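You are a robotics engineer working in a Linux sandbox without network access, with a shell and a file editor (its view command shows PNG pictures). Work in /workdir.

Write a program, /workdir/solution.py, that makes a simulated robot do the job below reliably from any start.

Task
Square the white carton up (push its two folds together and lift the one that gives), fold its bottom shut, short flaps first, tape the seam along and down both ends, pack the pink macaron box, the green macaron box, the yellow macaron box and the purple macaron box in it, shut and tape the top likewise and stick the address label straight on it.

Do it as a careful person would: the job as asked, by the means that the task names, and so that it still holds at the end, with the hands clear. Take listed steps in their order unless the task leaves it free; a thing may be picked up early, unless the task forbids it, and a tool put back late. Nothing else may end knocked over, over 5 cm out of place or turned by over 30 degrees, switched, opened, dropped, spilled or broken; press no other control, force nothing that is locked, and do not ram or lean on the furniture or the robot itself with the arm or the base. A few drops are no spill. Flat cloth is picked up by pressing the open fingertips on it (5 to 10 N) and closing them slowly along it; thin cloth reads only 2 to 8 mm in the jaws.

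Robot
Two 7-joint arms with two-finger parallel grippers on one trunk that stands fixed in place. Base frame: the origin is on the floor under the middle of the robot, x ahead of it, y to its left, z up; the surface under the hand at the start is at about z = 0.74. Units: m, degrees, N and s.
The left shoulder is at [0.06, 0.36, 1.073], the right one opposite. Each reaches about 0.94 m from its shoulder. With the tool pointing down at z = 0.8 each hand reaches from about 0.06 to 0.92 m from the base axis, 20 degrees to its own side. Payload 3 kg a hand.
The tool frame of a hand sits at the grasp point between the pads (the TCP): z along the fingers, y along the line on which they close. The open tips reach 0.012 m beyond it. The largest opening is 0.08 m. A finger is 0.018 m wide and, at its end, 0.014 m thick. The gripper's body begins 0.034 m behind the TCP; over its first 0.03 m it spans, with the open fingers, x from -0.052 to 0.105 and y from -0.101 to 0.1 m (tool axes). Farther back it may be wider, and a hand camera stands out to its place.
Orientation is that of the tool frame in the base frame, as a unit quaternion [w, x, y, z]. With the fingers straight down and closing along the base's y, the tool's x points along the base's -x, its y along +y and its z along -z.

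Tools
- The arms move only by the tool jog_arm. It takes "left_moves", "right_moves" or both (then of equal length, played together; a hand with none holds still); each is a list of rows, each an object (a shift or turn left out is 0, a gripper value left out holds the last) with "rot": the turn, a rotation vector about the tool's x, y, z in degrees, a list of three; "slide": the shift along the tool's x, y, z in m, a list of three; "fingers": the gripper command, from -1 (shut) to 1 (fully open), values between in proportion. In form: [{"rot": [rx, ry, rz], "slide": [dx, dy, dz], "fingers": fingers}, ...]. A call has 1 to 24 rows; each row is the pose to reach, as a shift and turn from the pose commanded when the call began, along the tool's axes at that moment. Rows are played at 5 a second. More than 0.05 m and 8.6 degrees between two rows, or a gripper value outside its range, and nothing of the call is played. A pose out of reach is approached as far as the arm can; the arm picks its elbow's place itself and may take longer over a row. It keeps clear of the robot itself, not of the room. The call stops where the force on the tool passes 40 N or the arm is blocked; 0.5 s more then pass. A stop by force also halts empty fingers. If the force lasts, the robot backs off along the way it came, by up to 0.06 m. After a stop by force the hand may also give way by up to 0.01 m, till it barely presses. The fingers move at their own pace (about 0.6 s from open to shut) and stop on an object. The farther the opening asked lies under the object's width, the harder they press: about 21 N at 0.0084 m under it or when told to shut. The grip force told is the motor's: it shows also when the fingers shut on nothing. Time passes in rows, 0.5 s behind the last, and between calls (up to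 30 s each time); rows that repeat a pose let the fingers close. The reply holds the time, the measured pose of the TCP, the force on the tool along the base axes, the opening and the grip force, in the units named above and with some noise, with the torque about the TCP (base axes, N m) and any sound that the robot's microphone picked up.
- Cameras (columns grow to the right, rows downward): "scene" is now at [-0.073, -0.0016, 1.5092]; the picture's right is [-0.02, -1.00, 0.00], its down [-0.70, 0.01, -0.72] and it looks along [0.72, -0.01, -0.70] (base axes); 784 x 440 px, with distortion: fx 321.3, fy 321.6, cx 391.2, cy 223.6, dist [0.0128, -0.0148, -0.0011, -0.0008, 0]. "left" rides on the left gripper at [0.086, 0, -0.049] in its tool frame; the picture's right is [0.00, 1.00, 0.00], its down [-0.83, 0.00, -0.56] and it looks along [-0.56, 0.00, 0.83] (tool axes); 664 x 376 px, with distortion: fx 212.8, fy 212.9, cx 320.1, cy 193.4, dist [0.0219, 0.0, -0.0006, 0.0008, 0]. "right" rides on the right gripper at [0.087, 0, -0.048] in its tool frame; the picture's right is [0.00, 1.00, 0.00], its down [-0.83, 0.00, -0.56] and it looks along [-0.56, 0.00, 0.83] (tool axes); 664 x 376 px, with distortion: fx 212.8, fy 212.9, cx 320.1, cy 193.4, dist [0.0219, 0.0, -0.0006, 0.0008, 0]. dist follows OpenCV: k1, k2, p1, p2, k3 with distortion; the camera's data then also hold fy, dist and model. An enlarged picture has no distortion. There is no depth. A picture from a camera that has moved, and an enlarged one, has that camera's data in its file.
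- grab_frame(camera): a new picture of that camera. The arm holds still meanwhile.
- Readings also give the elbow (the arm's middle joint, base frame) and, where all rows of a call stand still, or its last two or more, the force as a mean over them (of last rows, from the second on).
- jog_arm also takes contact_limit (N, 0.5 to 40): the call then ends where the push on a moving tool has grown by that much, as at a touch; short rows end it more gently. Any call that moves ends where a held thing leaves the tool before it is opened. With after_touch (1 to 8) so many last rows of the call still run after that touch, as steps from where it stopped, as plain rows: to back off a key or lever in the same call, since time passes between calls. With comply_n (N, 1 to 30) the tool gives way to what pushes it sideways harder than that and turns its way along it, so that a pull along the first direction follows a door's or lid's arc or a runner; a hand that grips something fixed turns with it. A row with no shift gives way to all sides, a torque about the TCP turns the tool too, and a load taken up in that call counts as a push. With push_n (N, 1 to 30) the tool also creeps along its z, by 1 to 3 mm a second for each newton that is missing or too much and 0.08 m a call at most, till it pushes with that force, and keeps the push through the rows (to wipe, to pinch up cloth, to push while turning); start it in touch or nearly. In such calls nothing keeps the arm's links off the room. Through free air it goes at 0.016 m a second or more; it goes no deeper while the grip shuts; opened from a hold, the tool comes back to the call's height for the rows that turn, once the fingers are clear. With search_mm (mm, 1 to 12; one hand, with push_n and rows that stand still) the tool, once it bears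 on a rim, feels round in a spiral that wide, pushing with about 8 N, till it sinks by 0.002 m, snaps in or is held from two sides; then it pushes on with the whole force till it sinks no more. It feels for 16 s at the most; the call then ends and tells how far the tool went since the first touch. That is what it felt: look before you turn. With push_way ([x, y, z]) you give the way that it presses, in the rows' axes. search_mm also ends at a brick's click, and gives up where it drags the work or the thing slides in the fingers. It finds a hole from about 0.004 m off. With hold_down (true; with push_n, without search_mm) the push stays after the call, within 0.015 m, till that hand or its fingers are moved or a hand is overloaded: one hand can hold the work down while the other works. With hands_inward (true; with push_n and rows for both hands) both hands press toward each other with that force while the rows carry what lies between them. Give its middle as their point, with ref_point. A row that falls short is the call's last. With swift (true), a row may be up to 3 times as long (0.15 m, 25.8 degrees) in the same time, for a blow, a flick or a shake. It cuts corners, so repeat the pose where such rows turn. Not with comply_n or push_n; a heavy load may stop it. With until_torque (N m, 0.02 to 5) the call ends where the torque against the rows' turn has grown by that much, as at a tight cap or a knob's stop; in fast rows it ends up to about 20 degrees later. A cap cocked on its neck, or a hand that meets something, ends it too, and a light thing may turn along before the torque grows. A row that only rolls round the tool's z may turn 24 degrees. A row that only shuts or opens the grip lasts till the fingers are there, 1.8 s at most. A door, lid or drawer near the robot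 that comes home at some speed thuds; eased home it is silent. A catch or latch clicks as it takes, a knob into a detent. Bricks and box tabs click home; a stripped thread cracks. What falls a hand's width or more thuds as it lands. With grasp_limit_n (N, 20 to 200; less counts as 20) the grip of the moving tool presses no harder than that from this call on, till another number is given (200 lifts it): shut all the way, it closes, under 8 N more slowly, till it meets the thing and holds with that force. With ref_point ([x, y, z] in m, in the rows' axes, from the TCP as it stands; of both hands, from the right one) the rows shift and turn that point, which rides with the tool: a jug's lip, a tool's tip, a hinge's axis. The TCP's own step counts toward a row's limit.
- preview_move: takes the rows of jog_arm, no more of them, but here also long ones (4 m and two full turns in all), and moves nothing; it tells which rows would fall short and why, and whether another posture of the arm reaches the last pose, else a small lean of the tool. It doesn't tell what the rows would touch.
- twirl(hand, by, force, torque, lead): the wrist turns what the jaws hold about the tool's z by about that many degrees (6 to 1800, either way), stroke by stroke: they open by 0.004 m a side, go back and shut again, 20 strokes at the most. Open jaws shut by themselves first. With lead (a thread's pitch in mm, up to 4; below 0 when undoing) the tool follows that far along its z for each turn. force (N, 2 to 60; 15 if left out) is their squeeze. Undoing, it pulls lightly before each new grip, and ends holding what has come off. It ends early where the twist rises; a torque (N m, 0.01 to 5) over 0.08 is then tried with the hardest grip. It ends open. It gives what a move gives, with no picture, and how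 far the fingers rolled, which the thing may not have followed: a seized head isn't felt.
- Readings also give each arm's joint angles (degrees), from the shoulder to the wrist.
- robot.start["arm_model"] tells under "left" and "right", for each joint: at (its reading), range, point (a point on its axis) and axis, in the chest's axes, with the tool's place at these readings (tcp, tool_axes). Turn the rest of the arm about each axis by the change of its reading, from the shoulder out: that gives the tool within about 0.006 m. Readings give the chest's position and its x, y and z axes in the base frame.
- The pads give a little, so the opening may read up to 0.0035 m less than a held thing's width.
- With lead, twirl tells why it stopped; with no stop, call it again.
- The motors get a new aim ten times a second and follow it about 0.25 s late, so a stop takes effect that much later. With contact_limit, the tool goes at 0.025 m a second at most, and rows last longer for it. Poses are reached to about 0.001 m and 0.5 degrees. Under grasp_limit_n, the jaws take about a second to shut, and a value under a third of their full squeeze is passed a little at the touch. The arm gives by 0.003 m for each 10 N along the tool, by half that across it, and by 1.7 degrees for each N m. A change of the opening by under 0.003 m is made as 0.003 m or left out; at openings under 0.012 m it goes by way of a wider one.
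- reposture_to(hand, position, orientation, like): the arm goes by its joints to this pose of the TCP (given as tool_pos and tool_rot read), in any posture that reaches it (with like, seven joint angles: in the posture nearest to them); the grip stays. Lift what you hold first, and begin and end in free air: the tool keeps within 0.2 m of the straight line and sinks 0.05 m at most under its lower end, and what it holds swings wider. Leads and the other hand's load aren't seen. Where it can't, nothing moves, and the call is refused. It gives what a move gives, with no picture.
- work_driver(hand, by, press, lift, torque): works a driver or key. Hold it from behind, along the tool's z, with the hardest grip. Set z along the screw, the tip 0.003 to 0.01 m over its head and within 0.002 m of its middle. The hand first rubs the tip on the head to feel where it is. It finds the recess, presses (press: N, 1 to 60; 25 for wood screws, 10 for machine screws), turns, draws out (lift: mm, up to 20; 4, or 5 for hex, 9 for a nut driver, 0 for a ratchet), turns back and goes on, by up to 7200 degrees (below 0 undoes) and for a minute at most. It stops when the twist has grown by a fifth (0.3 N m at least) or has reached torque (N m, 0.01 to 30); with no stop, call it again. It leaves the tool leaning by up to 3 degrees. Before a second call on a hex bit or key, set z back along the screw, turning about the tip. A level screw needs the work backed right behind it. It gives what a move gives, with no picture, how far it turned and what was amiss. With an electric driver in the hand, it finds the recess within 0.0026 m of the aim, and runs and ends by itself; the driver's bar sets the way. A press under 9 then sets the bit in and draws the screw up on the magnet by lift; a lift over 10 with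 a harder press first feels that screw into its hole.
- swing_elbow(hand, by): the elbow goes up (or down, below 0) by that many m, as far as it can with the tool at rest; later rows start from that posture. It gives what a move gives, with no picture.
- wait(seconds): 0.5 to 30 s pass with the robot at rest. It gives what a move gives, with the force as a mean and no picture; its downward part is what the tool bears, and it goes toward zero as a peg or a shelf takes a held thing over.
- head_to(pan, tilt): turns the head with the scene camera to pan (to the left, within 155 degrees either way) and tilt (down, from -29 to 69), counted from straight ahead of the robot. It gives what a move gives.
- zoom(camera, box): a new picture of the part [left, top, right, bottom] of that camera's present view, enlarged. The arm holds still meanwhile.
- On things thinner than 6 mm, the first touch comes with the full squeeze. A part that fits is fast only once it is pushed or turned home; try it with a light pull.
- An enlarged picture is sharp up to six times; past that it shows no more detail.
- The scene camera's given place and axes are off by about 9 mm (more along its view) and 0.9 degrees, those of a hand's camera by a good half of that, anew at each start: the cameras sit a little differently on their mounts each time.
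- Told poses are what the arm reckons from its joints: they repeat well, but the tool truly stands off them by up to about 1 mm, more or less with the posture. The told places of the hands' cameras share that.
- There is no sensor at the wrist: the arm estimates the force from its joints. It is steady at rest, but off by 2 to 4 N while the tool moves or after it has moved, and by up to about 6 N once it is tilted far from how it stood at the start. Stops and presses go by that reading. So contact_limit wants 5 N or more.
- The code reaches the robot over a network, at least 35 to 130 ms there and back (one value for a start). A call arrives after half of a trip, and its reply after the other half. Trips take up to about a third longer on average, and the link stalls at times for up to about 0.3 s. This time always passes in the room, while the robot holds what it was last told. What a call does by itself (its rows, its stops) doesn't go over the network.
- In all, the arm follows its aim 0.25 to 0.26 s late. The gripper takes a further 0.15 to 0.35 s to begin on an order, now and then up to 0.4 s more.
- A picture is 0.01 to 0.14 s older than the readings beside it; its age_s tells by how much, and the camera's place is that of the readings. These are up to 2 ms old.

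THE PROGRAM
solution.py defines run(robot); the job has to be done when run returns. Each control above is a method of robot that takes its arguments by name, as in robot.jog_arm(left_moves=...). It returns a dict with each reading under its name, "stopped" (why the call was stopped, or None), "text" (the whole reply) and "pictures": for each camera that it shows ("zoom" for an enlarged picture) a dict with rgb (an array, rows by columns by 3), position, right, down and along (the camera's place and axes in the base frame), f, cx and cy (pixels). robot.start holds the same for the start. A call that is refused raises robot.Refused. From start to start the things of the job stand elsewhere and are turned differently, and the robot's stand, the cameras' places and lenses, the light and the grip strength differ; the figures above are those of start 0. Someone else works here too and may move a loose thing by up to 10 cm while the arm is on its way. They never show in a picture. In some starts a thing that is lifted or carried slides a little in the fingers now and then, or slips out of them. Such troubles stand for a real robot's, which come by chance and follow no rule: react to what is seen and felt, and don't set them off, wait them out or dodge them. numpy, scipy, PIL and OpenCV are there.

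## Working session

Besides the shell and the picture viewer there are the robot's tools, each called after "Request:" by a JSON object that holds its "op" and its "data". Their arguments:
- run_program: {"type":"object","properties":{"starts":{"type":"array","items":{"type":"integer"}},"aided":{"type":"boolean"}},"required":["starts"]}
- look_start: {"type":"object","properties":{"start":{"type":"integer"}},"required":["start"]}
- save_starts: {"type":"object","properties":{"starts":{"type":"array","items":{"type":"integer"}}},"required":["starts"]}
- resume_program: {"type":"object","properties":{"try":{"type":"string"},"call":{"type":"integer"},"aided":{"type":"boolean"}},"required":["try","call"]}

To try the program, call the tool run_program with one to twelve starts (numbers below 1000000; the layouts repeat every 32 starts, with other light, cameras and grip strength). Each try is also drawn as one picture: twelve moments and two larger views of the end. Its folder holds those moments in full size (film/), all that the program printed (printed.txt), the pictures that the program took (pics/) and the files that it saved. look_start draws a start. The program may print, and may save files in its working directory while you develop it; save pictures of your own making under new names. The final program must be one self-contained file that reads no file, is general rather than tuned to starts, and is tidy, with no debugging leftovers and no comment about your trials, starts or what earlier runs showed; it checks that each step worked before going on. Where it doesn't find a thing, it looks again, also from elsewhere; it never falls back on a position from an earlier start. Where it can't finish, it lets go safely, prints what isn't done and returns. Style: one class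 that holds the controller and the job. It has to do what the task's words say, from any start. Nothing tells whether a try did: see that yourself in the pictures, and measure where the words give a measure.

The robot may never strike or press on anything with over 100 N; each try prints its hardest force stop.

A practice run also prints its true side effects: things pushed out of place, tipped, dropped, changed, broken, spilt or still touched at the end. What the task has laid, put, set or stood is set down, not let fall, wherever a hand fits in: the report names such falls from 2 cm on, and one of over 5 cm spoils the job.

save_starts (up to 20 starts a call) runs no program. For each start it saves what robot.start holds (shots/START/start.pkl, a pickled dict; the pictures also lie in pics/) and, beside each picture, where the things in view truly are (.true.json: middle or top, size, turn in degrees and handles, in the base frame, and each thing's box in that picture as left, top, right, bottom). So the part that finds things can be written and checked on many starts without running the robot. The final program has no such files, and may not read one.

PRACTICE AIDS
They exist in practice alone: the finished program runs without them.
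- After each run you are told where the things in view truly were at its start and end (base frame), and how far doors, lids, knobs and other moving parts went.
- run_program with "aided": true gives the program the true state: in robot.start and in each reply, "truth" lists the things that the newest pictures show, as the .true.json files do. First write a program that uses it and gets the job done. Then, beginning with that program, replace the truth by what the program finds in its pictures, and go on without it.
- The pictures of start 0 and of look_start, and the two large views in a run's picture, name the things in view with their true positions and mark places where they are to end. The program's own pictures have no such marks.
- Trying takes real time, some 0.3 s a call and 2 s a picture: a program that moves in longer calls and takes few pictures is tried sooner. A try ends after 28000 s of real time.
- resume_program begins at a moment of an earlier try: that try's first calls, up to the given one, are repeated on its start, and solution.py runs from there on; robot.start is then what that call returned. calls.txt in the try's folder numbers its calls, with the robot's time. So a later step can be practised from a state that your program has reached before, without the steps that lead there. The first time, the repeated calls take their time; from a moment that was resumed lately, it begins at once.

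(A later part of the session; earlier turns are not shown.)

```bash
cd /workdir/dev; sed -n 330,660p job.py
```

```text
        self.roll_tape(*[(side * (END_HINGE + CARD / 2 + radius * cos(angle)), radius * sin(angle) - 0.002 * cos(angle), tilt)
                         for angle, tilt in zip(np.linspace(*angles, 5), np.linspace(*tilts, 5))])

    def bear_on_top(self, along, tilt):
        """Lowers the roller on to the seam till it presses firmly, and tells at what height."""
        idle, height = self.force(RIGHT)[2], ROLLER_RADIUS - 0.002
        for _ in range(6):
            self.roll_tape((along, height, tilt))
            missing = 10 - (self.force(RIGHT)[2] - idle)
            if abs(missing) < 2:
                break
            height -= np.clip(missing / 4000, -0.002, 0.002)
        return height

    def tape_seam(self):
        """Lays one strip up the far end, along the seam and down the near end, and cuts it there.

        On the walls the gun points nearly straight at them: a side load on its nose would pry the grip open.
        """
        end, far_tilt, near_tilt = END_HINGE + CARD / 2, 50, -76
        self.hold_seam()
        self.require(self.find_carton(90, 90, [RIGHT]), 'the flaps are not held shut')
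        self.bring_gun()
        self.move_one(RIGHT, self.roller_at(end + 0.025, 0.01, far_tilt), self.roller_at(end + 0.02, -TAIL, far_tilt), speed=0.08, spin=30)
        self.allow_for_slip()
        self.tape_end(1, -TAIL, -0.005, far_tilt)
        self.round_corner(1, (0, 90), (far_tilt, 5))
        self.allow_for_slip()
        low = self.bear_on_top(end - 0.005, 3)
        self.require(self.roll_tape((0.03, low, -5)), 'no tape ran along the seam')
        self.hold_beside_seam()
        self.require(self.roll_tape((-0.09, low + 0.0005, -12), (0.003 - end, low + 0.0015, -18), speed=0.04), 'no tape ran along the seam')
        self.allow_for_slip()
        self.round_corner(-1, (90, 0), (-20, near_tilt))
        self.roll_tape((-end - ROLLER_RADIUS - 0.002, -0.008, near_tilt))
        self.cut_tape(self.tape_end(-1, -0.008, -TAIL, near_tilt), -TAIL)
        self.move_one(RIGHT, self.roller_at(-end - 0.04, -TAIL, -40), self.roller_at(-end - 0.05, 0.04, -20), speed=0.1)
        self.move_one(RIGHT, self.roller_at(-0.05, 0.08, 0, -0.1))
        self.put_down(*self.held['home'], 0.25)
        self.move_one(LEFT, self.shifted(LEFT, Z * 0.06 + self.across * 0.06))
        self.park()
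        self.require(self.find_carton(90, 90) and self.seam_is_taped(), 'the tape does not hold the seam')

    def cut_tape(self, wall, height):
        """Rocks the gun forward on its roller till the blade has gone through the tape."""
        for tilt in (-55, -47, -43, -40, -37, -34, -31, -28, -25):
            self.roll_tape((wall - 0.002, height, tilt))
            if self.heard('snap'):
                return
        self.require(False, 'the tape was not cut')

    # ------------------------------------------------------------------ packing

    def turn_upright(self):
        """Squeezes the long walls between both hands and rolls the carton over on to its taped bottom."""
        def squeezing(level, roll, lean, gap=-0.004):
            poses = []
            for hand in HANDS:
                outward, camera = self.across * SIDE[hand], turn(self.across, roll) @ -Z
                axes = tool_axes(-outward * cos(lean) - camera * sin(lean), camera)
                reach = SIDE_HINGE + CARD / 2 + gap + FINGER * abs(sin(lean))
                poses.append((self.centre + Z * level + outward * reach - axes[:, 2] * TIP, axes, 0.08))
            return poses

        start, carried, finish = RIM_BOTTOM_UP - 0.0865, TABLE + 0.21, TABLE + 0.0875
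        self.move_both([squeezing(TABLE + 0.33, 0, -60, 0.1), squeezing(TABLE + 0.26, 0, -38, 0.03), squeezing(start, 0, -38, 0.015)])
        self.move_both([squeezing(start, 0, -38)], speed=0.04)
        self.move_both([squeezing(carried, 0, -20)] + [squeezing(carried, roll, lean) for roll, lean in ((45, -5), (90, 0), (135, 5), (180, 20))]
                       + [squeezing(finish + 0.015, 180, 25)], speed=0.1)
        self.move_both([squeezing(finish - 0.001, 180, 25)], speed=0.03)
        self.rim = RIM_UPRIGHT
        self.move_both([squeezing(finish, 180, 25, 0.02), squeezing(TABLE + 0.26, 180, 25, 0.05), squeezing(TABLE + 0.3, 90, 0, 0.1)])
        self.park()
        self.require(self.find_carton(0, 0), 'the carton does not stand on its bottom')

    def spread_top(self):
        self.carry_from_within(self.packing_place())
        self.spread('long', -88, 3)
        self.move_both(self.circling(90, 60, 30, 10))
        self.reach_inside('short')
        self.spread('short', -100, 4)
        self.move_both(self.circling(10, 35, 60, 90))
        self.park()
        self.require(self.find_carton(-56, -46), 'the top flaps did not stay open')

    @staticmethod
    def box_grasp(depth):
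        """Where the hand takes a box, in the box's own frame: near its top, leaning so that the camera rides high."""
        return vec(-0.008, 0, BOX[2] / 2 - depth), leaning(X, -14)

    def shoulder(self, hand):
        return vec(*self.readings['chest position']) + vec(0.06, 0.36 * SIDE[hand], 0)

    def overreach(self, hand, pose):
        """By how much a pose lies beyond what the arm reaches in comfort."""
        return np.linalg.norm(pose[0] - pose[1][:, 2] * 0.21 - self.shoulder(hand)) - 0.79

    def hovering(self, hand, pose, lift):
        """A pose above another, drawn in towards the shoulder as far as the arm needs."""
        position, axes, opening = pose
        position = position + Z * lift
        back = unit((self.shoulder(hand) - position) * [1, 1, 0])
        return position + back * max(0, self.overreach(hand, (position, axes)) + 0.01), axes, opening

    def box_grip(self, centre, yaw, depth=0.002, rolls=(0, -7, 7)):
        """The hand and pose that suit a box on the table best. A roll adds reach, or lifts the hand over the feeder."""
        hand, (point, tool) = LEFT if centre[1] > 0.04 else RIGHT, self.box_grasp(depth)
        by_feeder = rectangle_gap(self.feeder(), centre, yaw, (0.06, 0.1)) < 0.01
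        grips = []
        for bearing in (wrap(yaw * SIDE[hand] - 90, 180) + 90 + flip for flip in (0, -180, 180)):
            for roll in rolls:
                box_axes = turn(Z, bearing * SIDE[hand]) @ turn(X, roll)
                pose = centre + Z * (TABLE + BOX[2] / 2) + box_axes @ point, box_axes @ tool, 0.066 if abs(roll) < 10 else 0.08
                too_low = by_feeder and roll * ((self.feeder().mean(axis=0) - centre) @ box_axes[:, 1]) <= 0
                cost = 1000 * max(0, self.overreach(hand, pose)) + 10 * too_low + 0.2 * abs(roll) + 0.01 * abs(bearing - 110)
                if -25 < bearing < 205:
                    grips.append((cost, pose))
        return hand, min(grips, key=lambda grip: grip[0])[1]

    def room_to_grip(self, centre, yaw, place):
        """The gap between a hand on a box and the spread flaps of a carton at the given place."""
        body = outline(centre, yaw, (0.09, 0.1))
        return min(rectangle_gap(body, place, self.work_yaw(), half) for half in ((0.115, 0.15), (0.19, 0.08)))

    def packing_place(self):
        """Where the open carton stands clear of everything and leaves the most room to pick the boxes up."""
        def merit(place):
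            rooms = [min(0.03, self.room_to_grip(*self.things[name], place)) for name in self.unpacked]
            footing = rectangle_gap(self.clutter(), place, self.work_yaw(), (END_HINGE, SIDE_HINGE))
            return sum(rooms) + 4 * min(footing, 0.025) - 0.05 * np.linalg.norm(place - self.work_place())

        return max((self.work_place() + Y * shift for shift in np.arange(-0.12, 0.021, 0.01)), key=merit)

    def take_box(self, name, depth=0.002, rolls=(0, -7, 7)):
        """Grips a box and lifts it off the table."""
        for _ in range(6):
            hand, pose = self.box_grip(*self.things[name], depth, rolls)
            sideways = (self.park_pose(hand)[1] + pose[1])[:, 0] + Y * SIDE[hand] * 0.3
            self.move_one(hand, self.hovering(hand, (pose[0], tool_axes(pose[1][:, 2], sideways), pose[2]), 0.27),
                          self.hovering(hand, pose, 0.2), self.hovering(hand, pose, 0.1))
            if not self.has_moved(name, [hand]):
                pose = self.box_grip(*self.things[name], depth, rolls)[1]
                self.move_one(hand, (pose[0] + Z * 0.03, *pose[1:]))
                self.move_one(hand, pose, contact_limit=10, may_stop=True)
                if self.aim[hand][0][2] < pose[0][2] + 0.004 and self.take_hold(hand, self.box_grasp(depth), name, np.zeros(3), BOX, 25):
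                    self.move_one(hand, self.shifted(hand, Z * 0.03), speed=0.1, may_stop=True)
                    if self.still_holds():
                        return
                self.set_fingers(hand, pose[2])
            self.park(hand)
        self.require(False, f'the {name} box could not be gripped')

    def carry_box(self, name, deliver, *grip):
        """Takes a box and delivers it; tells whether it stayed in the fingers."""
        self.take_box(name, *grip)
        hand = self.held['hand']
        try:
            deliver(hand)
        except RuntimeError:
            if self.still_holds():
                raise
            return False
        finally:
            if not self.held:
                self.park(hand)
        return True

    def is_handy(self, centre, yaw, place):
        return self.overreach(*self.box_grip(centre, yaw)) < 0.003 and self.room_to_grip(centre, yaw, place) > 0

    def bring_box_near(self, name, place):
        """Moves a box that lies too far off, or in the way of the flaps, to a free spot."""
        centre, yaw = self.things[name]
        side = SIDE[self.box_grip(centre, yaw)[0]]
        clutter = self.clutter(but=name)
        spots = [vec(x, y * side, 0) for x in np.arange(self.table_edge + 0.09, 0.8, 0.02) for y in np.arange(0.24, 0.5, 0.02)]
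        spots = [spot for spot in spots if self.is_handy(spot, yaw, place) and self.room_to_grip(spot, yaw, place) > 0.02]
        self.require(spots, f'there is no free spot for the {name} box')
        spot = max(spots, key=lambda spot: min(0.045, rectangle_gap(clutter, spot, yaw, BOX[:2] / 2)) - 0.02 * np.linalg.norm(spot - centre))

        def deliver(hand):
            self.move_one(hand, self.hovering(hand, self.shifted(hand, 0), 0.07), speed=0.12)
            self.put_down(spot + Z * (TABLE + BOX[2] / 2), self.held['home'][1], 0.1)

        if self.carry_box(name, deliver, 0.012, (0, -7, 7, -15, 15, -22, 22, -28, 28)):
            self.things[name] = spot, yaw
        self.find_thing(name)

    def arrange_boxes(self):
        place = self.packing_place()
        for name in self.unpacked * 3:
            if not self.is_handy(*self.things[name], place):
                self.bring_box_near(name, place)

    def lower_into_carton(self, hand, slot, roll):
        """Sets the held box across the carton. The hand rolls so that its body dips inside and clears the end wall."""
        def inside(lift):
            outward = self.along * np.sign(slot)
            rolled = turn(np.cross(outward, Z), roll)
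            low_edge = self.on_carton(slot, 0, TABLE + 2 * CARD + 0.004 + lift) - outward * BOX[1] / 2
            return self.holding(low_edge + rolled @ (outward * BOX[1] + Z * BOX[2]) / 2, rolled @ turn(Z, self.yaw + 90 * SIDE[hand]))

        self.move_one(hand, self.hovering(hand, self.shifted(hand, 0), inside(0.21)[0][2] - self.aim[hand][0][2]))
        for _ in range(3):
            self.move_one(hand, inside(0.21))
            self.allow_for_slip()
            self.move_one(hand, inside(0.15), speed=0.12)
            self.move_one(hand, inside(0), contact_limit=8, may_stop=True)
            self.require(self.still_holds(), 'a box slipped out of the fingers')
            if self.aim[hand][0][2] < inside(0.015)[0][2]:
                break
        self.require(self.aim[hand][0][2] < inside(0.055)[0][2], 'a box does not go into the carton')
        self.release(BOX[1] + 0.009, 0.025)

    def pack_box(self, name, slot, roll):
        for _ in range(4):
            self.carry_box(name, lambda hand: self.lower_into_carton(hand, slot, roll))
            self.require(self.find_carton(-56, -46), 'the carton is no longer open')
            if self.box_is_inside(name):
                return self.unpacked.remove(name)
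            self.find_thing(name)
        self.require(False, f'the {name} box is not in the carton')

    def pack(self):
        self.spread_top()
        for name, (slot, roll) in zip(BOXES, ((0.087, 25), (-0.087, 25), (0.037, 19), (-0.037, 15))):
            self.pack_box(name, slot, roll)

    # ------------------------------------------------------------------ label

    @staticmethod
    def pinching(hinge, forward, slope, opening=None):
        """The left hand's pose with a corner of the pads on the label's near third, which slopes up from its hinge."""
        to_hinge, left = forward * cos(slope) - Z * sin(slope), np.cross(Z, forward)
        axes = tool_axes(to_hinge * cos(50) - left * sin(50), -left * cos(50) - to_hinge * sin(50))
        return hinge - to_hinge * 0.037, axes, opening

    def take_label(self):
        """Pinches the end of the label that stands out over the feeder and peels it off."""
        for _ in range(4):
            centre, yaw = self.things['label']
            forward = heading(yaw)
            hinge = centre - forward * LABEL_LENGTH / 6 + Z * (LABEL_LEVEL - 0.001)
            self.move_one(LEFT, (hinge - forward * 0.1 + Z * 0.25, leaning(-forward, 0), 0.05),
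                          self.pinching(hinge - forward * 0.06 + Z * 0.15, forward, 45))
            if self.has_moved('label', [LEFT], ['scene', RIGHT]):
                continue
            self.move_one(LEFT, self.pinching(hinge - forward * 0.04, forward, 32), speed=0.12)
            self.move_one(LEFT, self.pinching(hinge, forward, 32), speed=0.05)
            self.set_fingers(LEFT, 0, hold=0.6, grasp_limit_n=200)
            self.move_one(LEFT, self.pinching(hinge - forward * 0.07 + Z * 0.1, forward, 40), speed=0.04)
            self.move_one(LEFT, self.shifted(LEFT, Z * 0.06))
            if not self.sight('label', ['scene', RIGHT], 0.6):
                return
            self.set_fingers(LEFT, 0.05)
        self.require(False, 'the label did not come off the feeder')

    def pressing(self, along, across, lift):
        """The right hand's pose with its shut fingertips on the carton's top."""
        axes = leaning(-self.across, 35)
        return self.on_carton(along, across, self.rim + CARD / 2 + FINGER * sin(35) + lift) - axes[:, 2] * TIP, axes, 0.0

    def stick_label(self):
        """Lays the label far end first on the left half of the top, and presses it down from there."""
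        third, top, lane = LABEL_LENGTH / 3, self.rim + CARD / 2, LABEL_WIDTH / 2 - 0.003
        self.take_label()
        shown = self.on_carton(0, 0.12, top + 0.13)
        self.move_one(LEFT, self.pinching(shown - self.along * 0.015 + Z * 0.005, self.along, 15))
        twist = self.find_stripe(self.views_of(shown, (0.1, 0.1), ['scene', RIGHT], shown[2] + 0.03), shown)
        self.require(twist is not None, 'the label is not in the fingers')
        far_end, forward = self.on_carton(LABEL_LENGTH / 2, lane, top), heading(self.yaw - twist)

        def laying(rise, slope, lift=0.0):
            return self.pinching(far_end + 2 * third * (Z * sin(rise) - self.along * cos(rise)) + Z * lift, forward, slope)

        self.move_one(LEFT, laying(50, 40, 0.03))
        self.move_one(LEFT, laying(50, 40, -0.001), speed=0.04)
        self.move_one(LEFT, laying(35, 45), laying(20, 55), laying(10, 62), laying(3, 66), speed=0.04, spin=15)
        self.move_one(RIGHT, self.pressing(third, -0.08, 0.1), self.pressing(third, lane - 0.015, 0.015))
        self.move_one(RIGHT, self.pressing(third, lane - 0.015, -0.003), speed=0.03)
        self.set_fingers(LEFT, 0.02, hold=0.4)
        self.move_one(LEFT, self.shifted(LEFT, Z * 0.015 - self.along * 0.045), speed=0.025)
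        self.move_one(LEFT, self.shifted(LEFT, Z * 0.1 + self.across * 0.1))
        self.park(LEFT)
        for along in (0, -third):
            self.move_one(RIGHT, self.shifted(RIGHT, Z * 0.025), self.pressing(along, lane, 0.022), speed=0.1)
            self.move_one(RIGHT, self.pressing(along, lane, -0.003), speed=0.04, hold=0.4)
        self.move_one(RIGHT, self.shifted(RIGHT, Z * 0.03), speed=0.05)
        self.park()
        self.require(self.find_carton(90, 90), 'the parcel is not to be seen')
        twist = self.find_stripe(self.carton_views, self.on_carton(0, lane, top))
        self.require(twist is not None and abs(twist) < 8, 'the label does not lie straight on the carton')

    # ------------------------------------------------------------------ the whole job

    def let_go(self):
        """Leaves off safely: what is held goes back to its place and the hands go clear."""
        try:
            if self.still_holds():
                hand = self.held['hand']
                self.move_one(hand, self.hovering(hand, self.shifted(hand, 0), 0.15), speed=0.05, may_stop=True)
                self.put_down(*self.held['home'], 0.25)
            self.park()
        except (RuntimeError, self.robot.Refused) as trouble:
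            print('The hands could not go clear:', trouble)

    def steps(self):
        return [('square the carton up', self.square_up), ('fold its bottom shut', self.fold_bottom),
                ('tape the bottom', self.tape_seam), ('turn the carton upright', self.turn_upright),
                ('pack the boxes', self.pack), ('fold the top shut', self.fold_top),
                ('tape the top', self.tape_seam), ('stick the label on', self.stick_label)]

    def run(self):
        steps = self.steps()
        for index, (_, step) in enumerate(steps):
            try:
                step()
            except (RuntimeError, self.robot.Refused) as trouble:
                self.let_go()
                print(f'Stopped because {trouble}. Not done:', '; '.join(name for name, _ in steps[index:]))
                return
        print('The carton is packed, taped and labelled.')


def run(robot):
    Packer(robot).run()
```

```bash
cd /workdir/dev; cat dbg.py mk.py tl.sh dryall.sh off.py vw.py
```

```text
# ======================================================================= development only
import inspect, os, pickle, time, traceback
np.set_printoptions(precision=4, suppress=True, linewidth=200)
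T0 = time.time()
EDGES = [.476, .424, .38, .48, .476, .472, .428, .428, .424, .38, .432, .432, .38, .48, .384, .432]
BACKS = [.976, .896, .804, .944, .892, .98, .9, .916, .92, .844, .82, .896, .852, .944, .84, .876]
NAMES = dict({b: b + ' macaron box' for b in BOXES}, gun='red tape gun', label='address label')
def log(*a):
    with open('log.txt', 'a') as f: f.write(' '.join(str(x) for x in a) + '\n')
def start_no(): return int(re.search(r'_start(\d+)', os.getcwd()).group(1))
def block(c, half, z0, z1):
    return np.array([c + vec(i * half[0], j * half[1], z) for i in (-1, 1) for j in (-1, 1) for z in (z0, z1)])
class Logged(Packer):
    def __init__(s, robot):
        s.n = 0; s.truth = {}; s.fresh = {}; s.np = 0; s.stage = ''
        s.note(robot.start)
        if RESUME:
            robot.start.setdefault('pictures', {})
            s.set_up_cameras = lambda: None
        super().__init__(robot)
        if RESUME:
            s.__dict__.update(pickle.loads(RESUME[start_no()]))
            log('resumed at', s.stage, s.n)
    def note(s, rep):
        if rep.get('truth'): s.fresh = {t['name']: t for t in rep['truth']}; s.truth.update(s.fresh)
    def where(s):
        st = [f'{f.function}:{f.lineno}' for f in inspect.stack(0)[2:9] if f.function not in ('move', 'move_one', 'move_both', 'call', 'set_fingers', 'run', 'go', 'picture', '<listcomp>', 'views_of')]
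        return '<'.join(st[:2])
    def call(s, control, **k):
        s.n += 1
        rep = super().call(control, **k); s.note(rep)
        if control not in ('zoom', 'grab_frame'):
            open('full.txt', 'a').write('#%d %s\n%s\n' % (s.n, s.where(), rep['text']))
            hands = [h for h in HANDS if h + '_moves' in k or k.get('hand') == h] or HANDS
            out = ['#%d t%.0f %s %s' % (s.n, s.readings['time'], s.where(), '' if control == 'jog_arm' else control)]
            for h in HANDS:
                F = s.force(h)
                if h in hands: out.append('%s%s F%s o%.0f' % (h[0].upper(), np.round(s.measured(h)[0] * 1000).astype(int), np.round(F).astype(int), s.opening(h) * 1000))
                elif np.linalg.norm(F) > 6: out.append('%s F%s' % (h[0], np.round(F).astype(int)))
            if s.held and s.held['colour'] == 'red': out.append('T%s' % np.round(s.readings['right_torque'], 1)); out.append(s.gun_truth())
            out += re.findall(r'heard:.*', rep['text'])
            if rep['stopped']: out.append('STOP ' + rep['stopped'][:110]); open('stops.txt', 'a').write('#%d %s\n' % (s.n, rep['text']))
            for b in BOXES:
                t = s.fresh.get(NAMES[b])
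                for h in HANDS:
                    if t and .03 < s.opening(h) < .06 and np.linalg.norm(t['centre'] - s.measured(h)[0]) < .06: out.append('%s%s t%.0f' % (b, np.round(s.measured(h)[1].T @ (t['centre'] - s.measured(h)[0]) * 1000).astype(int), t['tilt']))
            log(re.sub(r'\[ +', '[', re.sub(' +', ' ', ' '.join(out))), '|', s.ct())
        return rep
    def gun_truth(s):
        t = s.fresh.get('red tape gun')
        if not t: return ''
        p, M = s.measured(RIGHT)
        return 'g%.0f gun%s t%s' % (s.readings['right_gripper_force'], np.round((M.T @ (vec(*t['centre']) - p) - s.held['pose'][0]) * 1000).astype(int), t.get('tilt'))
    def ct(s):
        out = []
        for n, t in s.fresh.items():
            if n == 'white carton inside': out.append('in%s y%.0f' % (np.round(vec(*t.get('top', t.get('centre'))) * 1000).astype(int), t['yaw']))
            elif n.startswith('white carton ') and abs(t['now']) > 2.5: out.append(''.join(w[0] for w in n.split()[2:]) + '%.0f' % t['now'])
        return ' '.join(sorted(out))
    def picture(s, camera, points=None):
        v = super().picture(camera, points); s.np += 1
        os.makedirs('views', exist_ok=True)
        d = dict(v, tones=None, corrections=dict(s.corrections), held=s.held, rgb=cv2.imencode('.png', v['rgb'])[1], truth=dict(s.truth), fresh=dict(s.fresh), where=s.where(), stage=s.stage, n=s.n, tag=getattr(s, 'tag', ''),
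                 hands={h: (*s.measured(h), s.opening(h)) for h in HANDS}, guess=(s.centre, s.yaw, s.rim), mounts=s.mounts, things=dict(s.things))
        pickle.dump(d, open('views/%03d_%s.pkl' % (s.n, camera), 'wb'))
        return v
    KEEP = 'n truth things table_edge table_back centre yaw rim held corrections mounts stage unpacked'.split()
    def save(s, name):
        s.stage = name
        pickle.dump({k: getattr(s, k) for k in s.KEEP if hasattr(s, k)}, open('state_%s.pkl' % name, 'wb'))
        log('=== stage', name, 'after call', s.n, 't=%.0f wall=%.0f' % (s.readings['time'], time.time() - T0))
    def steps(s):
        def wrapped(i, f):
            def go():
                s.save(str(i))
                try: f()
                except Exception: log(traceback.format_exc()[-700:]); raise
                if i == LAST: s.save(str(i + 1))
            return go
        first = int(s.stage) if s.stage else 0
        return [(n, wrapped(i, f)) for i, (n, f) in enumerate(super().steps())][first:LAST + 1]
    def true_thing(s, name):
        T = s.truth
        if name == 'flat':
            i = T['white carton inside']; a = heading(i['yaw'])
            if 'white carton' in s.fresh: c = vec(*T['white carton']['centre']) + a * .08
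            else: c = vec(*i['top']) + np.cross(Z, a) * .05 + a * .08
            return c * [1, 1, 0], wrap(i['yaw'] + 90, 180)
        t = T[NAMES[name]]
        return vec(*t['centre']) * [1, 1, 0], wrap(t['yaw'] + 90, 180) if name == 'label' else t['yaw']
    def true_carton(s):
        T = s.fresh; i = T['white carton inside']; a = heading(i['yaw']); p = vec(*i['top']) * [1, 1, 0]
        th = [T[k]['now'] if 'back' not in k else 180 - T[k]['now'] for k in ('white carton left wall', 'white carton right wall', 'white carton back wall') if k in T]
        th = th[0] if th else 90
        m = np.cross(Z, a) * (1 if s.rim == RIM_BOTTOM_UP else -1)
        if 'white carton' in T: m = np.cross(Z, a) * np.sign(np.cross(Z, a) @ (p - T['white carton']['centre']))
        return p + .08 * (a * cos(th) + m * (sin(th) - 1)), wrap(i['yaw'] - 20, 180) + 20, th
    def err(s, name):
        try:
            if name != 'flat' and NAMES[name] not in s.fresh: return 'no truth'
            c, y = s.true_thing(name); e = s.things[name]
            return 'err %s %.0f' % (np.round((e[0] - c)[:2] * 1000).astype(int), wrap(e[1] - y, 180))
        except KeyError: return 'no truth'
    def locate(s, *a, **k):
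        r = super().locate(*a, **k); s.shares = getattr(s, 'shares', [])[-3:] + [r]; return r
    def sight(s, name, cameras, least):
        s.tag = 'sight ' + name; old = s.things[name]; ok = super().sight(name, cameras, least)
        log('  sight', name, cameras, ok, '%.2f' % s.shares[-1][1], 'moved', np.round((s.things[name][0] - old[0])[:2] * 1000).astype(int), s.err(name)); return ok
    def scan_table(s, names):
        s.tag = 'scan'; N = list(names); super().scan_table(names); s.fresh = dict(s.truth)
        log('  scan', ' | '.join('%s %s %.0f %s' % (n, np.round(s.things[n][0][:2], 3), s.things[n][1], s.err(n)) for n in N), 'edge', s.table_edge, s.table_back)
    def calibrate(s):
        s.tag = 'calib'; ok = super().calibrate()
        log('  calib', ok, (np.array(list(s.corrections.values())) * ([1000] * 3 + [1] * 3)).round(1).tolist()); return ok
    def find_carton(s, short, long, cameras=CAMERAS):
        s.tag = 'carton %d %d' % (short, long); old = s.centre, s.yaw; ok = super().find_carton(short, long, cameras)
        st, sh = max(s.shares[-2:], key=lambda f: f[1])
        try: c, yaw, th = s.true_carton(); e = 'err %s %.1f' % (np.round((st[:2] - c[:2]) * 1000).astype(int), wrap(st[2] - yaw, 180))
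        except KeyError: e = ''
        log('  carton', ok, '%.2f' % sh, np.round(st[3:]).astype(int), 'moved', np.round((s.centre - old[0])[:2] * 1000).astype(int), round(s.yaw - old[1]), e)
        return ok
    def seen_in_fingers(s):
        s.tag = 'held ' + s.held['colour']; st, sh = super().seen_in_fingers()
        log('  held', np.round((st - s.held.get('seen', 0)) * ([1000] * 3 + [1] * 3), 1), '%.2f' % sh); return st, sh
    def colour_share(s, views, colour, points):
        r = super().colour_share(views, colour, points); log('  share', colour, '%.3f' % r); return r
    def views_of(s, centre, reach, *a):
        if reach == (0.1, 0.1): s.tag = 'label in hand'
        return super().views_of(centre, reach, *a)
    def find_stripe(s, views, place):
        r = super().find_stripe(views, place); st, sh = s.shares[-1]; t = s.fresh.get('address label')
        log('  stripe', r, '%.2f' % sh, np.round((st[:2] - place[:2]) * 1000), t and (t['centre'], wrap(t['yaw'] + 90 - s.yaw, 180), t['tilt'])); return r
def run(robot):
    CLASS(robot).run()
#!/usr/bin/env python3
"""mk.py final | mk.py CLASS [last=N] [from=TRY:STAGE] [see=file] [extra=file]"""
import sys,glob,re,py_compile
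a=dict(x.split('=') for x in sys.argv[2:]); D='/workdir/dev/'
src=''.join(open(D+f).read() for f in ('head.py','geo.py','ctl.py','see.py','find.py','job.py'))
if sys.argv[1]!='final':
    res={}
    if 'from' in a:
        t,st=a['from'].split(':')
        for f in sorted(glob.glob(f'/workdir/runs/{t}_start*/state_{st}.pkl')):
            import pickle; res[int(re.search(r'_start(\d+)',f).group(1))]=open(f,'rb').read(); print(f,'call',pickle.load(open(f,'rb'))['n'])
    src+=open(D+'dbg.py').read()+(open(D+a['extra']).read() if 'extra' in a else '')+f'\nRESUME={res!r}\nLAST={a.get("last",7)}\nCLASS={sys.argv[1]}\n'
open('/workdir/solution.py','w').write(src); py_compile.compile('/workdir/solution.py',doraise=True)
#!/bin/bash
# tl.sh run stage from to : compact taping log
awk "/=== stage $2/{f=1} /=== stage $(($2+1))|Traceback/{f=0} f" /workdir/runs/$1/log.txt | sed -E 's/ \| .*in\[/ in[/; s/\] y[0-9-]+.*/]/; s/ \| .*//; s/roll_tape:[0-9]+<//; s/<tape_seam:[0-9]*//; s/<<module>:[0-9]+//; s/ o22//; s/ t[0-9]+ / /; s/:[0-9]+//g; s/heard://; s/ g[0-9]+ / /; s/ l F/ l/' | cut -c1-150 | sed -n "$3,$4p"
#!/bin/bash
cd /workdir/dev; echo $@ | tr ' ' '\n' | xargs -P2 -I{} sh -c 'python3 dry2.py {} > /tmp/dry{}.txt 2>&1'; for n in $@; do echo == $n; grep -v repost /tmp/dry$n.txt | grep -v "^The carton\|^sim time\|^packing"| uniq | cut -c1-200|head -6; done
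"""offline perception harness"""
import sys,glob,time,pickle,os,vw
exec(''.join(open('/workdir/dev/'+f).read() for f in ('head.py','geo.py','ctl.py','see.py','find.py','job.py')))
np.set_printoptions(precision=2,suppress=True,linewidth=200)
NAMES = dict({b: b + ' macaron box' for b in BOXES}, gun='red tape gun', label='address label')
def packer():
    P=Packer.__new__(Packer); P.corrections={c:np.zeros(6) for c in CAMERAS}; P.things={}; return P
def views(run,pat='*'):
    out=[]
    for f in sorted(glob.glob(f'/workdir/runs/{run}/views/{pat}.pkl')):
        v=vw.load(f); v['tones']=tones(v['rgb']); out.append(v)
    return out
def true_state(v,name):
    T=v['truth']
    if name=='flat':
        a=heading(T['white carton inside']['yaw']); c=vec(*T['white carton']['centre'])+a*.08 if 'white carton' in v['fresh'] else vec(*T['white carton inside']['top'])+np.cross(Z,a)*.05+a*.08
        yaw=T['white carton inside']['yaw']
        if 'white carton back wall' in v['fresh']: d=vec(*v['fresh']['white carton back wall']['axis']); yaw=azimuth(d)+90
        return vec(c[0],c[1],wrap(yaw+90,180))
    t=T[NAMES[name]]; return vec(*t['centre'][:2],wrap(t['yaw']+90,180) if name=='label' else t['yaw'])
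def overlay(P,v,solid,colour,reach=.003,k=2):
    im=cv2.resize(v['rgb'],None,fx=k,fy=k,interpolation=cv2.INTER_CUBIC); m=P.match_edges(solid,colour,v,reach)
    if m:
        px=P.project(v,on_blocks(solid,m['owners'],m['spots'])); r=P.misfits(solid,m)
        for p,w,e in zip(px,m['weights'],r): cv2.circle(im,tuple(int(x) for x in (p+.5)*k),2,(0,255,0) if w>.5 and abs(e)<.001 else (255,0,255) if w>.5 else (0,0,255),-1)
    return im
RUNS=('025_start0','025_start2','025_start7','025_start10','025_start12','025_start13','026_start1','026_start4')
def cal(r):
    P=packer(); P.corrections=pickle.load(open('/tmp/cal_%s.pkl'%r.split('_')[1],'rb')); return P
ALL=sorted(set(x.split('/')[-2] for x in glob.glob('/workdir/runs/02[5-9]_start*/views')+glob.glob('/workdir/runs/0[3-9]*_start*/views')))
def tagged(r,*tags): return [v for v in (vw.load(f) for f in sorted(glob.glob(f'/workdir/runs/{r}/views/*.pkl'))) if any(v['tag'].startswith(t) for t in tags) and v.update(tones=tones(v['rgb'])) is None]
def true_carton(v):
    T = v['fresh']; i = T['white carton inside']; a = heading(i['yaw']); p = vec(*i['top']) * [1, 1, 0]
    th = [T[k]['now'] if 'back' not in k else 180 - T[k]['now'] for k in ('white carton left wall', 'white carton right wall', 'white carton back wall') if k in T]
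    th = th[0] if th else 90
    m = np.cross(Z, a) * (1 if v['guess'][2] == RIM_BOTTOM_UP else -1)
    if 'white carton' in T: m = np.cross(Z, a) * np.sign(np.cross(Z, a) @ (p - T['white carton']['centre']))
    return vec(*(p + .08 * (a * cos(th) + m * (sin(th) - 1)))[:2], wrap(i['yaw'] - 20, 180) + 20, th)
def groups(V):
    G=[]
    for v in V:
        if G and v['n']==G[-1][-1]['n']+1: G[-1].append(v)
        else: G.append([v])
    return G
#!/usr/bin/env python3
"""vw.py cols width glob... -> pics/m.png montage of views"""
import sys,glob,pickle,cv2,numpy as np,os
def load(f):
    d=pickle.load(open(f,'rb')); d['rgb']=cv2.imdecode(d['rgb'],1); d['file']=f; return d
def montage(ims,cols,w,labels=None,out='/workdir/pics/m.png'):
    h=int(w*.62); M=np.zeros((h*((len(ims)+cols-1)//cols),w*cols,3),np.uint8)
    for k,im in enumerate(ims):
        s=min(w/im.shape[1],h/im.shape[0]); im=cv2.resize(im,None,fx=s,fy=s,interpolation=cv2.INTER_AREA)[:h,:w].copy()
        if labels: cv2.putText(im,labels[k],(3,12),0,.4,(255,255,0),1)
        M[k//cols*h:k//cols*h+im.shape[0],k%cols*w:k%cols*w+im.shape[1]]=im
    cv2.imwrite(out,M[...,::-1])
if __name__=='__main__':
    fs=[f for g in sys.argv[3:] for f in sorted(glob.glob('/workdir/runs/'+g.replace(':','/views/')+'*.pkl'))]
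    V=[load(f) for f in fs]
    montage([v['rgb'] for v in V],int(sys.argv[1]),int(sys.argv[2]),[v['file'].split('/')[-3][4:]+' '+os.path.basename(v['file'])[:-4]+' '+v['tag'] for v in V])
    print([(os.path.basename(v['file'])[:-4],v['rgb'].shape[:2]) for v in V][:12])
```

```bash
cd /workdir/dev; for r in 029_start0 029_start13; do echo == $r; ./tl.sh $r 2 1 70; done
```

```text
== 029_start0
=== stage 2 after call 92 t=178 wall=361
#93 hold_seam L[523 47 1000] F[2 1 1] o50 in[593  17 926]
#94 hold_seam L[524 46 948] F[-1 3 10] o49 in[593  17 926]
  carton True 0.64 [-2 90 90 92 83] moved [0 1] 0 err [1 1] 0.3
#96 take_gun<bring_gun l[-1 3 10] R[636 -252 883] F[2 0 0] o60 in[593  16 926]
  sight gun ['right'] True 0.90 moved [-2  0] err [-2 -1] 0
#98 take_gun<bring_gun l[0 1 10] R[634 -253 818] F[2 -1 0] o60 in[593  16 926]
#99 take_gun<bring_gun l[0 1 9] R[634 -253 772] F[1 0 1] o60 in[593  16 926]
#100 take_hold<take_gun l[0 2 9] R[633 -253 772] F[0 0 2] in[593  16 926]
  held [-4.7 -0.  -1.   0.   0.9 -0.4] 0.82
#102 bring_gun l[-2 3 12] R[633 -253 807] F[2 1 -5] T[-0.1 0.6 -0.1] gun[-4 1 -2] t0 in[593  16 926]
#103 bring_gun l[0 2 9] R[634 -252 997] F[1 0 -5] T[0.1 0.5 -0.3] gun[-4 1 -1] t1 in[593  16 926]
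#104 bring_gun l[0 1 9] R[694 -198 1161] F[-1 4 -4] T[0.7 0.1 -0.3] gun[-5 1 -2] t87 in[593  16 926]
#105 bring_gun l[-1 1 10] R[782 -66 1153] F[-1 4 -5] T[0.8 -0.2 -0.3] gun[-4 1 -1] t91 in[593  16 926]
  held [1.5 0.7 2.1 0.3 1.5 0.1] 0.81
#107 tape_seam l[-2 2 9] R[862 -101 970] F[-1 2 -4] T[0.7 -0.4 -0.3] gun[-6 1 -5] t90 in[593  16 926]
  held [ 1.5  0.3 -0.6 -0.  -3.2  0.6] 0.83
#109 tape_end l[-3 3 9] R[857 -100 970] F[4 2 -4] T[0.5 -0.5 -0.4] gun[-8 1 -2] t91 in[593  17 926]
#110 tape_end l[-4 3 10] R[856 -99 971] F[5 1 -4] T[0.4 -0.6 -0.5] gun[-7 2 -2] t91 in[593  17 926]
#111 tape_end l[-4 3 10] R[855 -99 971] F[5 0 -5] T[0.5 -0.8 -0.5] gun[-8 2 -2] t91 in[593  17 926]
#112 tape_end l[-3 3 9] R[853 -98 971] F[5 1 -4] o23 T[0.5 -0.7 -0.6] gun[-7 3 -2] t91 in[593  17 926]
#113 tape_end l[-4 3 10] R[852 -98 970] F[4 1 -4] o23 T[0.4 -0.7 -0.6] gun[-7 4 -2] t91 in[593  17 926]
#114 tape_end l[-4 3 10] R[851 -97 970] F[4 1 -4] o23 T[0.4 -0.7 -0.5] gun[-7 4 -2] t91 in[593  17 926]
#115 tape_end l[-4 3 10] R[849 -97 971] F[5 1 -4] o24 T[0.6 -0.8 -0.5] gun[-7 5 -2] t91 in[593  17 926]
#116 tape_end l[-4 3 10] R[847 -96 971] F[5 0 -4] o24 T[0.5 -1. -0.5] gun[-7 6 -2] t91 in[593  17 926]
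#117 tape_end l[-4 3 10] R[847 -95 971] F[5 1 -4] o24 T[0.5 -0.9 -0.4] gun[-7 6 -2] t91 in[593  17 926]
#118 tape_end l[-4 3 10] R[845 -95 971] F[5 1 -4] o24 T[0.6 -0.9 -0.5] gun[-7 7 -1] t91 in[593  17 926]
#119 tape_end l[-4 3 10] R[844 -94 971] F[5 1 -5] o25 T[0.7 -0.8 -0.5] gun[-6 8 -2] t91 in[593  17 926]
#120 tape_end l[-4 3 10] R[842 -94 971] F[5 2 -5] o25 T[0.5 -0.9 -0.5] gun[-6 8 -1] t91 in[593  17 926]
#121 tape_end l[-4 3 10] R[840 -93 971] F[6 1 -4] o26 T[0.4 -0.9 -0.4] gun[-6 9 -2] t91 in[593  17 926]
#122 tape_end l[-4 3 10] R[840 -93 971] F[5 1 -4] o26 T[0.6 -0.9 -0.5] gun[-6 10 -2] t91 in[593  17 926]
== 029_start13
=== stage 2 after call 108 t=200 wall=414
#109 hold_seam L[518 50 1000] F[1 0 -1] o50 in[589  19 926]
#110 hold_seam L[518 49 948] F[1 1 10] o49 in[589  19 926]
  carton True 0.61 [-3 90 90 90 86] moved [0 2] 0 err [2 3] 0.7
#112 take_gun<bring_gun l[-1 1 10] R[675 -269 883] F[0 2 -1] o60 in[589  20 926]
  sight gun ['right'] True 0.96 moved [-1  1] err [-2  0] 0
#114 take_gun<bring_gun l[-1 0 9] R[673 -268 818] F[1 -1 -1] o60 in[589  20 926]
#115 take_gun<bring_gun l[-1 0 10] R[673 -269 773] F[0 0 0] o60 in[589  20 926]
#116 take_hold<take_gun l[0 0 9] R[673 -269 773] F[0 -1 0] in[589  20 926]
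  held [-2.6  1.   0.8  0.2  1.5  0.1] 0.82
#118 bring_gun l[0 1 9] R[673 -269 808] F[-2 1 -5] T[-0.2 0.1 0.1] gun[-3 2 0] t1 in[589  20 926]
#119 bring_gun l[0 0 9] R[674 -269 998] F[0 0 -6] T[-0. 0.3 0.1] gun[-2 1 0] t1 in[589  20 926]
#120 bring_gun l[-1 0 10] R[694 -197 1158] F[5 -1 -6] T[0.3 -0.1 0.5] gun[-3 1 0] t86 in[589  20 926]
#121 bring_gun l[-1 0 9] R[778 -60 1155] F[3 -1 -5] T[0.2 -0.2 0.5] gun[-3 0 1] t91 in[589  20 926]
  held [ 0.4 -0.8  0.9 -0.3  0.7 -0.4] 0.82
#123 tape_seam l[0 0 9] R[862 -93 973] F[6 0 -5] T[-0. -0.3 0.7] gun[-3 1 0] t91 in[589  20 926]
  held [ 2.2 -0.6  1.3 -0.4 -2.3  0.2] 0.90
#125 tape_end l[-1 1 9] R[855 -92 972] F[10 -2 -6] T[-0.1 -0.6 0.7] gun[-5 1 1] t92 in[589  20 926]
#126 tape_end l[-2 1 9] R[854 -93 972] F[12 -3 -3] T[-0.4 -0.5 0.7] gun[-6 0 1] t92  rip in[589  20 926]
#127 tape_end l[-3 2 9] R[852 -92 972] F[13 -2 -3] T[-0.4 -0.7 0.6] gun[-6 1 0] t92 in[589  20 926]
#128 tape_end l[-3 2 10] R[851 -91 1017] F[11 -1 -6] o23 T[-0. -0.7 0.5] gun[-5 2 1] t92  rip in[588  20 926]
#129 round_corner l[0 1 9] R[748 -48 1121] F[9 -3 -3] T[-0. -0.8 0.6] gun[-5 0 1] t93  rip in[589  20 926]
#130 round_corner l[-1 1 9] R[741 -45 1124] F[7 -2 -2] T[0. -0.5 0.6] gun[-5 0 1] t93 in[589  20 926]
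  held [-2.2 -0.5 -0.6 -0.3  2.6 -0.8] 0.84
#132 bear_on_top l[-1 1 9] R[732 -41 1126] F[11 -1 6] T[0. -0.7 0.6] gun[-3 1 0] t92 in[589  20 926]
#133 bear_on_top l[0 0 9] R[732 -41 1126] F[11 -1 6] T[0. -0.7 0.6] gun[-3 1 0] t92 in[589  20 926]
#134 bear_on_top l[0 0 9] R[732 -41 1126] F[11 -1 8] T[0. -0.7 0.6] gun[-3 1 0] t92 in[589  20 926]
#135 tape_seam l[-1 0 8] R[630 1 1128] F[7 -2 3] T[0.2 -0.1 0.8] gun[0 0 0] t90  rip in[589  20 926]
#136 hold_beside_seam L[610 79 963] F[0 -1 -2] o70 T[0.2 0.2 0.7] gun[0 0 -1] t90 in[589  20 926]
#137 hold_beside_seam L[610 79 949] F[-4 0 12] o70 T[0.2 0.1 0.7] gun[0 0 -1] t90 in[589  20 926]
#138 tape_seam l[-2 -1 11] R[456 72 1127] F[3 -1 1] T[0.2 0.1 0.7] gun[0 0 0] t90  rip, rip, rip, rip in[589  20 926]
  held [ 3.6 -0.7  0.9  0.  -0.4 -0.2] 0.84
#140 round_corner l[-2 -1 11] R[342 119 1059] F[4 0 -3] T[0.1 0.2 0.6] gun[-2 0 -2] t90 in[589  20 926]
#141 round_corner l[0 -2 11] R[311 131 1007] F[5 -1 -4] T[0.3 0.2 0.7] gun[-3 0 -2] t90  rip in[589  20 926]
#142 tape_seam l[-2 0 12] R[311 132 1001] F[3 1 -5] T[0.4 0.4 0.6] gun[-3 1 -2] t90 in[589  20 926]
#143 tape_end l[-1 -1 12] R[312 132 1001] F[0 0 -5] T[0.4 0.5 0.5] gun[-2 1 -2] t90 in[590  20 926]
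#144 tape_end l[0 -1 12] R[312 131 1001] F[-1 1 -4] T[0.4 0.5 0.5] gun[-3 1 -2] t90 in[590  19 926]
#145 tape_end l[2 -3 10] R[313 130 1001] F[-3 2 -4] T[0.5 0.6 0.4] gun[-3 1 -2] t90 in[591  19 926]
#146 tape_end l[2 -2 11] R[315 130 1001] F[-3 1 -3] T[0.4 0.6 0.4] gun[-2 0 -1] t90 in[591  19 926]
#147 tape_end l[1 -2 12] R[316 130 1001] F[-2 1 -4] T[0.4 0.6 0.5] gun[-2 0 -2] t90 in[591  19 926]
#148 tape_end l[2 -3 11] R[318 129 1001] F[-2 3 -3] o23 T[0.4 0.6 0.5] gun[-3 -1 -2] t90 in[591  19 926]
#149 tape_end l[2 -3 11] R[319 128 1002] F[-2 4 -3] o23 T[0.4 0.6 0.5] gun[-3 -2 -1] t89  rip in[591  19 926]
#150 tape_end l[3 -3 11] R[322 127 1002] F[-2 1 -5] o24 T[0.5 0.6 0.4] gun[-4 -4 -1] t89 in[591  19 926]
#151 tape_end l[2 -3 11] R[322 127 960] F[-3 2 -4] o24 T[0.2 0.6 0.3] gun[-4 -3 -2] t89  rip in[591  19 926]
#152 cut_tape l[2 -2 11] R[358 112 1012] F[4 1 -6] o24 T[0.5 0.2 0.5] gun[-3 -4 -1] t89 in[591  19 926]
#153 cut_tape l[2 -2 10] R[375 105 1029] F[3 -2 -5] o24 T[0.2 0.4 0.4] gun[-3 -3 -2] t90 in[591  19 926]
#154 cut_tape l[2 -2 11] R[384 101 1036] F[3 -2 -5] o24 T[0.2 0.2 0.3] gun[-4 -3 -1] t90 in[591  19 926]
#155 cut_tape l[1 -2 11] R[391 98 1040] F[4 -2 -5] o24 T[0.2 0.3 0.5] gun[-3 -3 -1] t90 in[591  19 926]
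#156 cut_tape l[2 -2 11] R[398 96 1046] F[2 0 -3] o23 T[0.2 0.4 0.5] gun[-4 -3 -1] t90 in[591  19 926]
#157 cut_tape l[2 -2 11] R[405 94 1049] F[-1 4 -3] o23 T[0.6 0.6 0.5] gun[-3 -4 -2] t90 in[591  19 926]
#158 cut_tape l[4 -3 10] R[412 92 1054] F[-4 3 -1] o23 T[0.4 0.7 0.3] gun[-3 -3 -2] t89 in[592  19 926]
#159 cut_tape l[3 -3 10] R[420 88 1058] F[-5 3 2] o24 T[0.6 0.7 0.3] gun[-3 -4 -2] t89 in[592  19 926]
#160 cut_tape l[3 -2 11] R[428 86 1062] F[-6 4 8] o24 T[0.4 0.7 0.4] gun[-3 -5 -2] t89 in[592  19 926]
```

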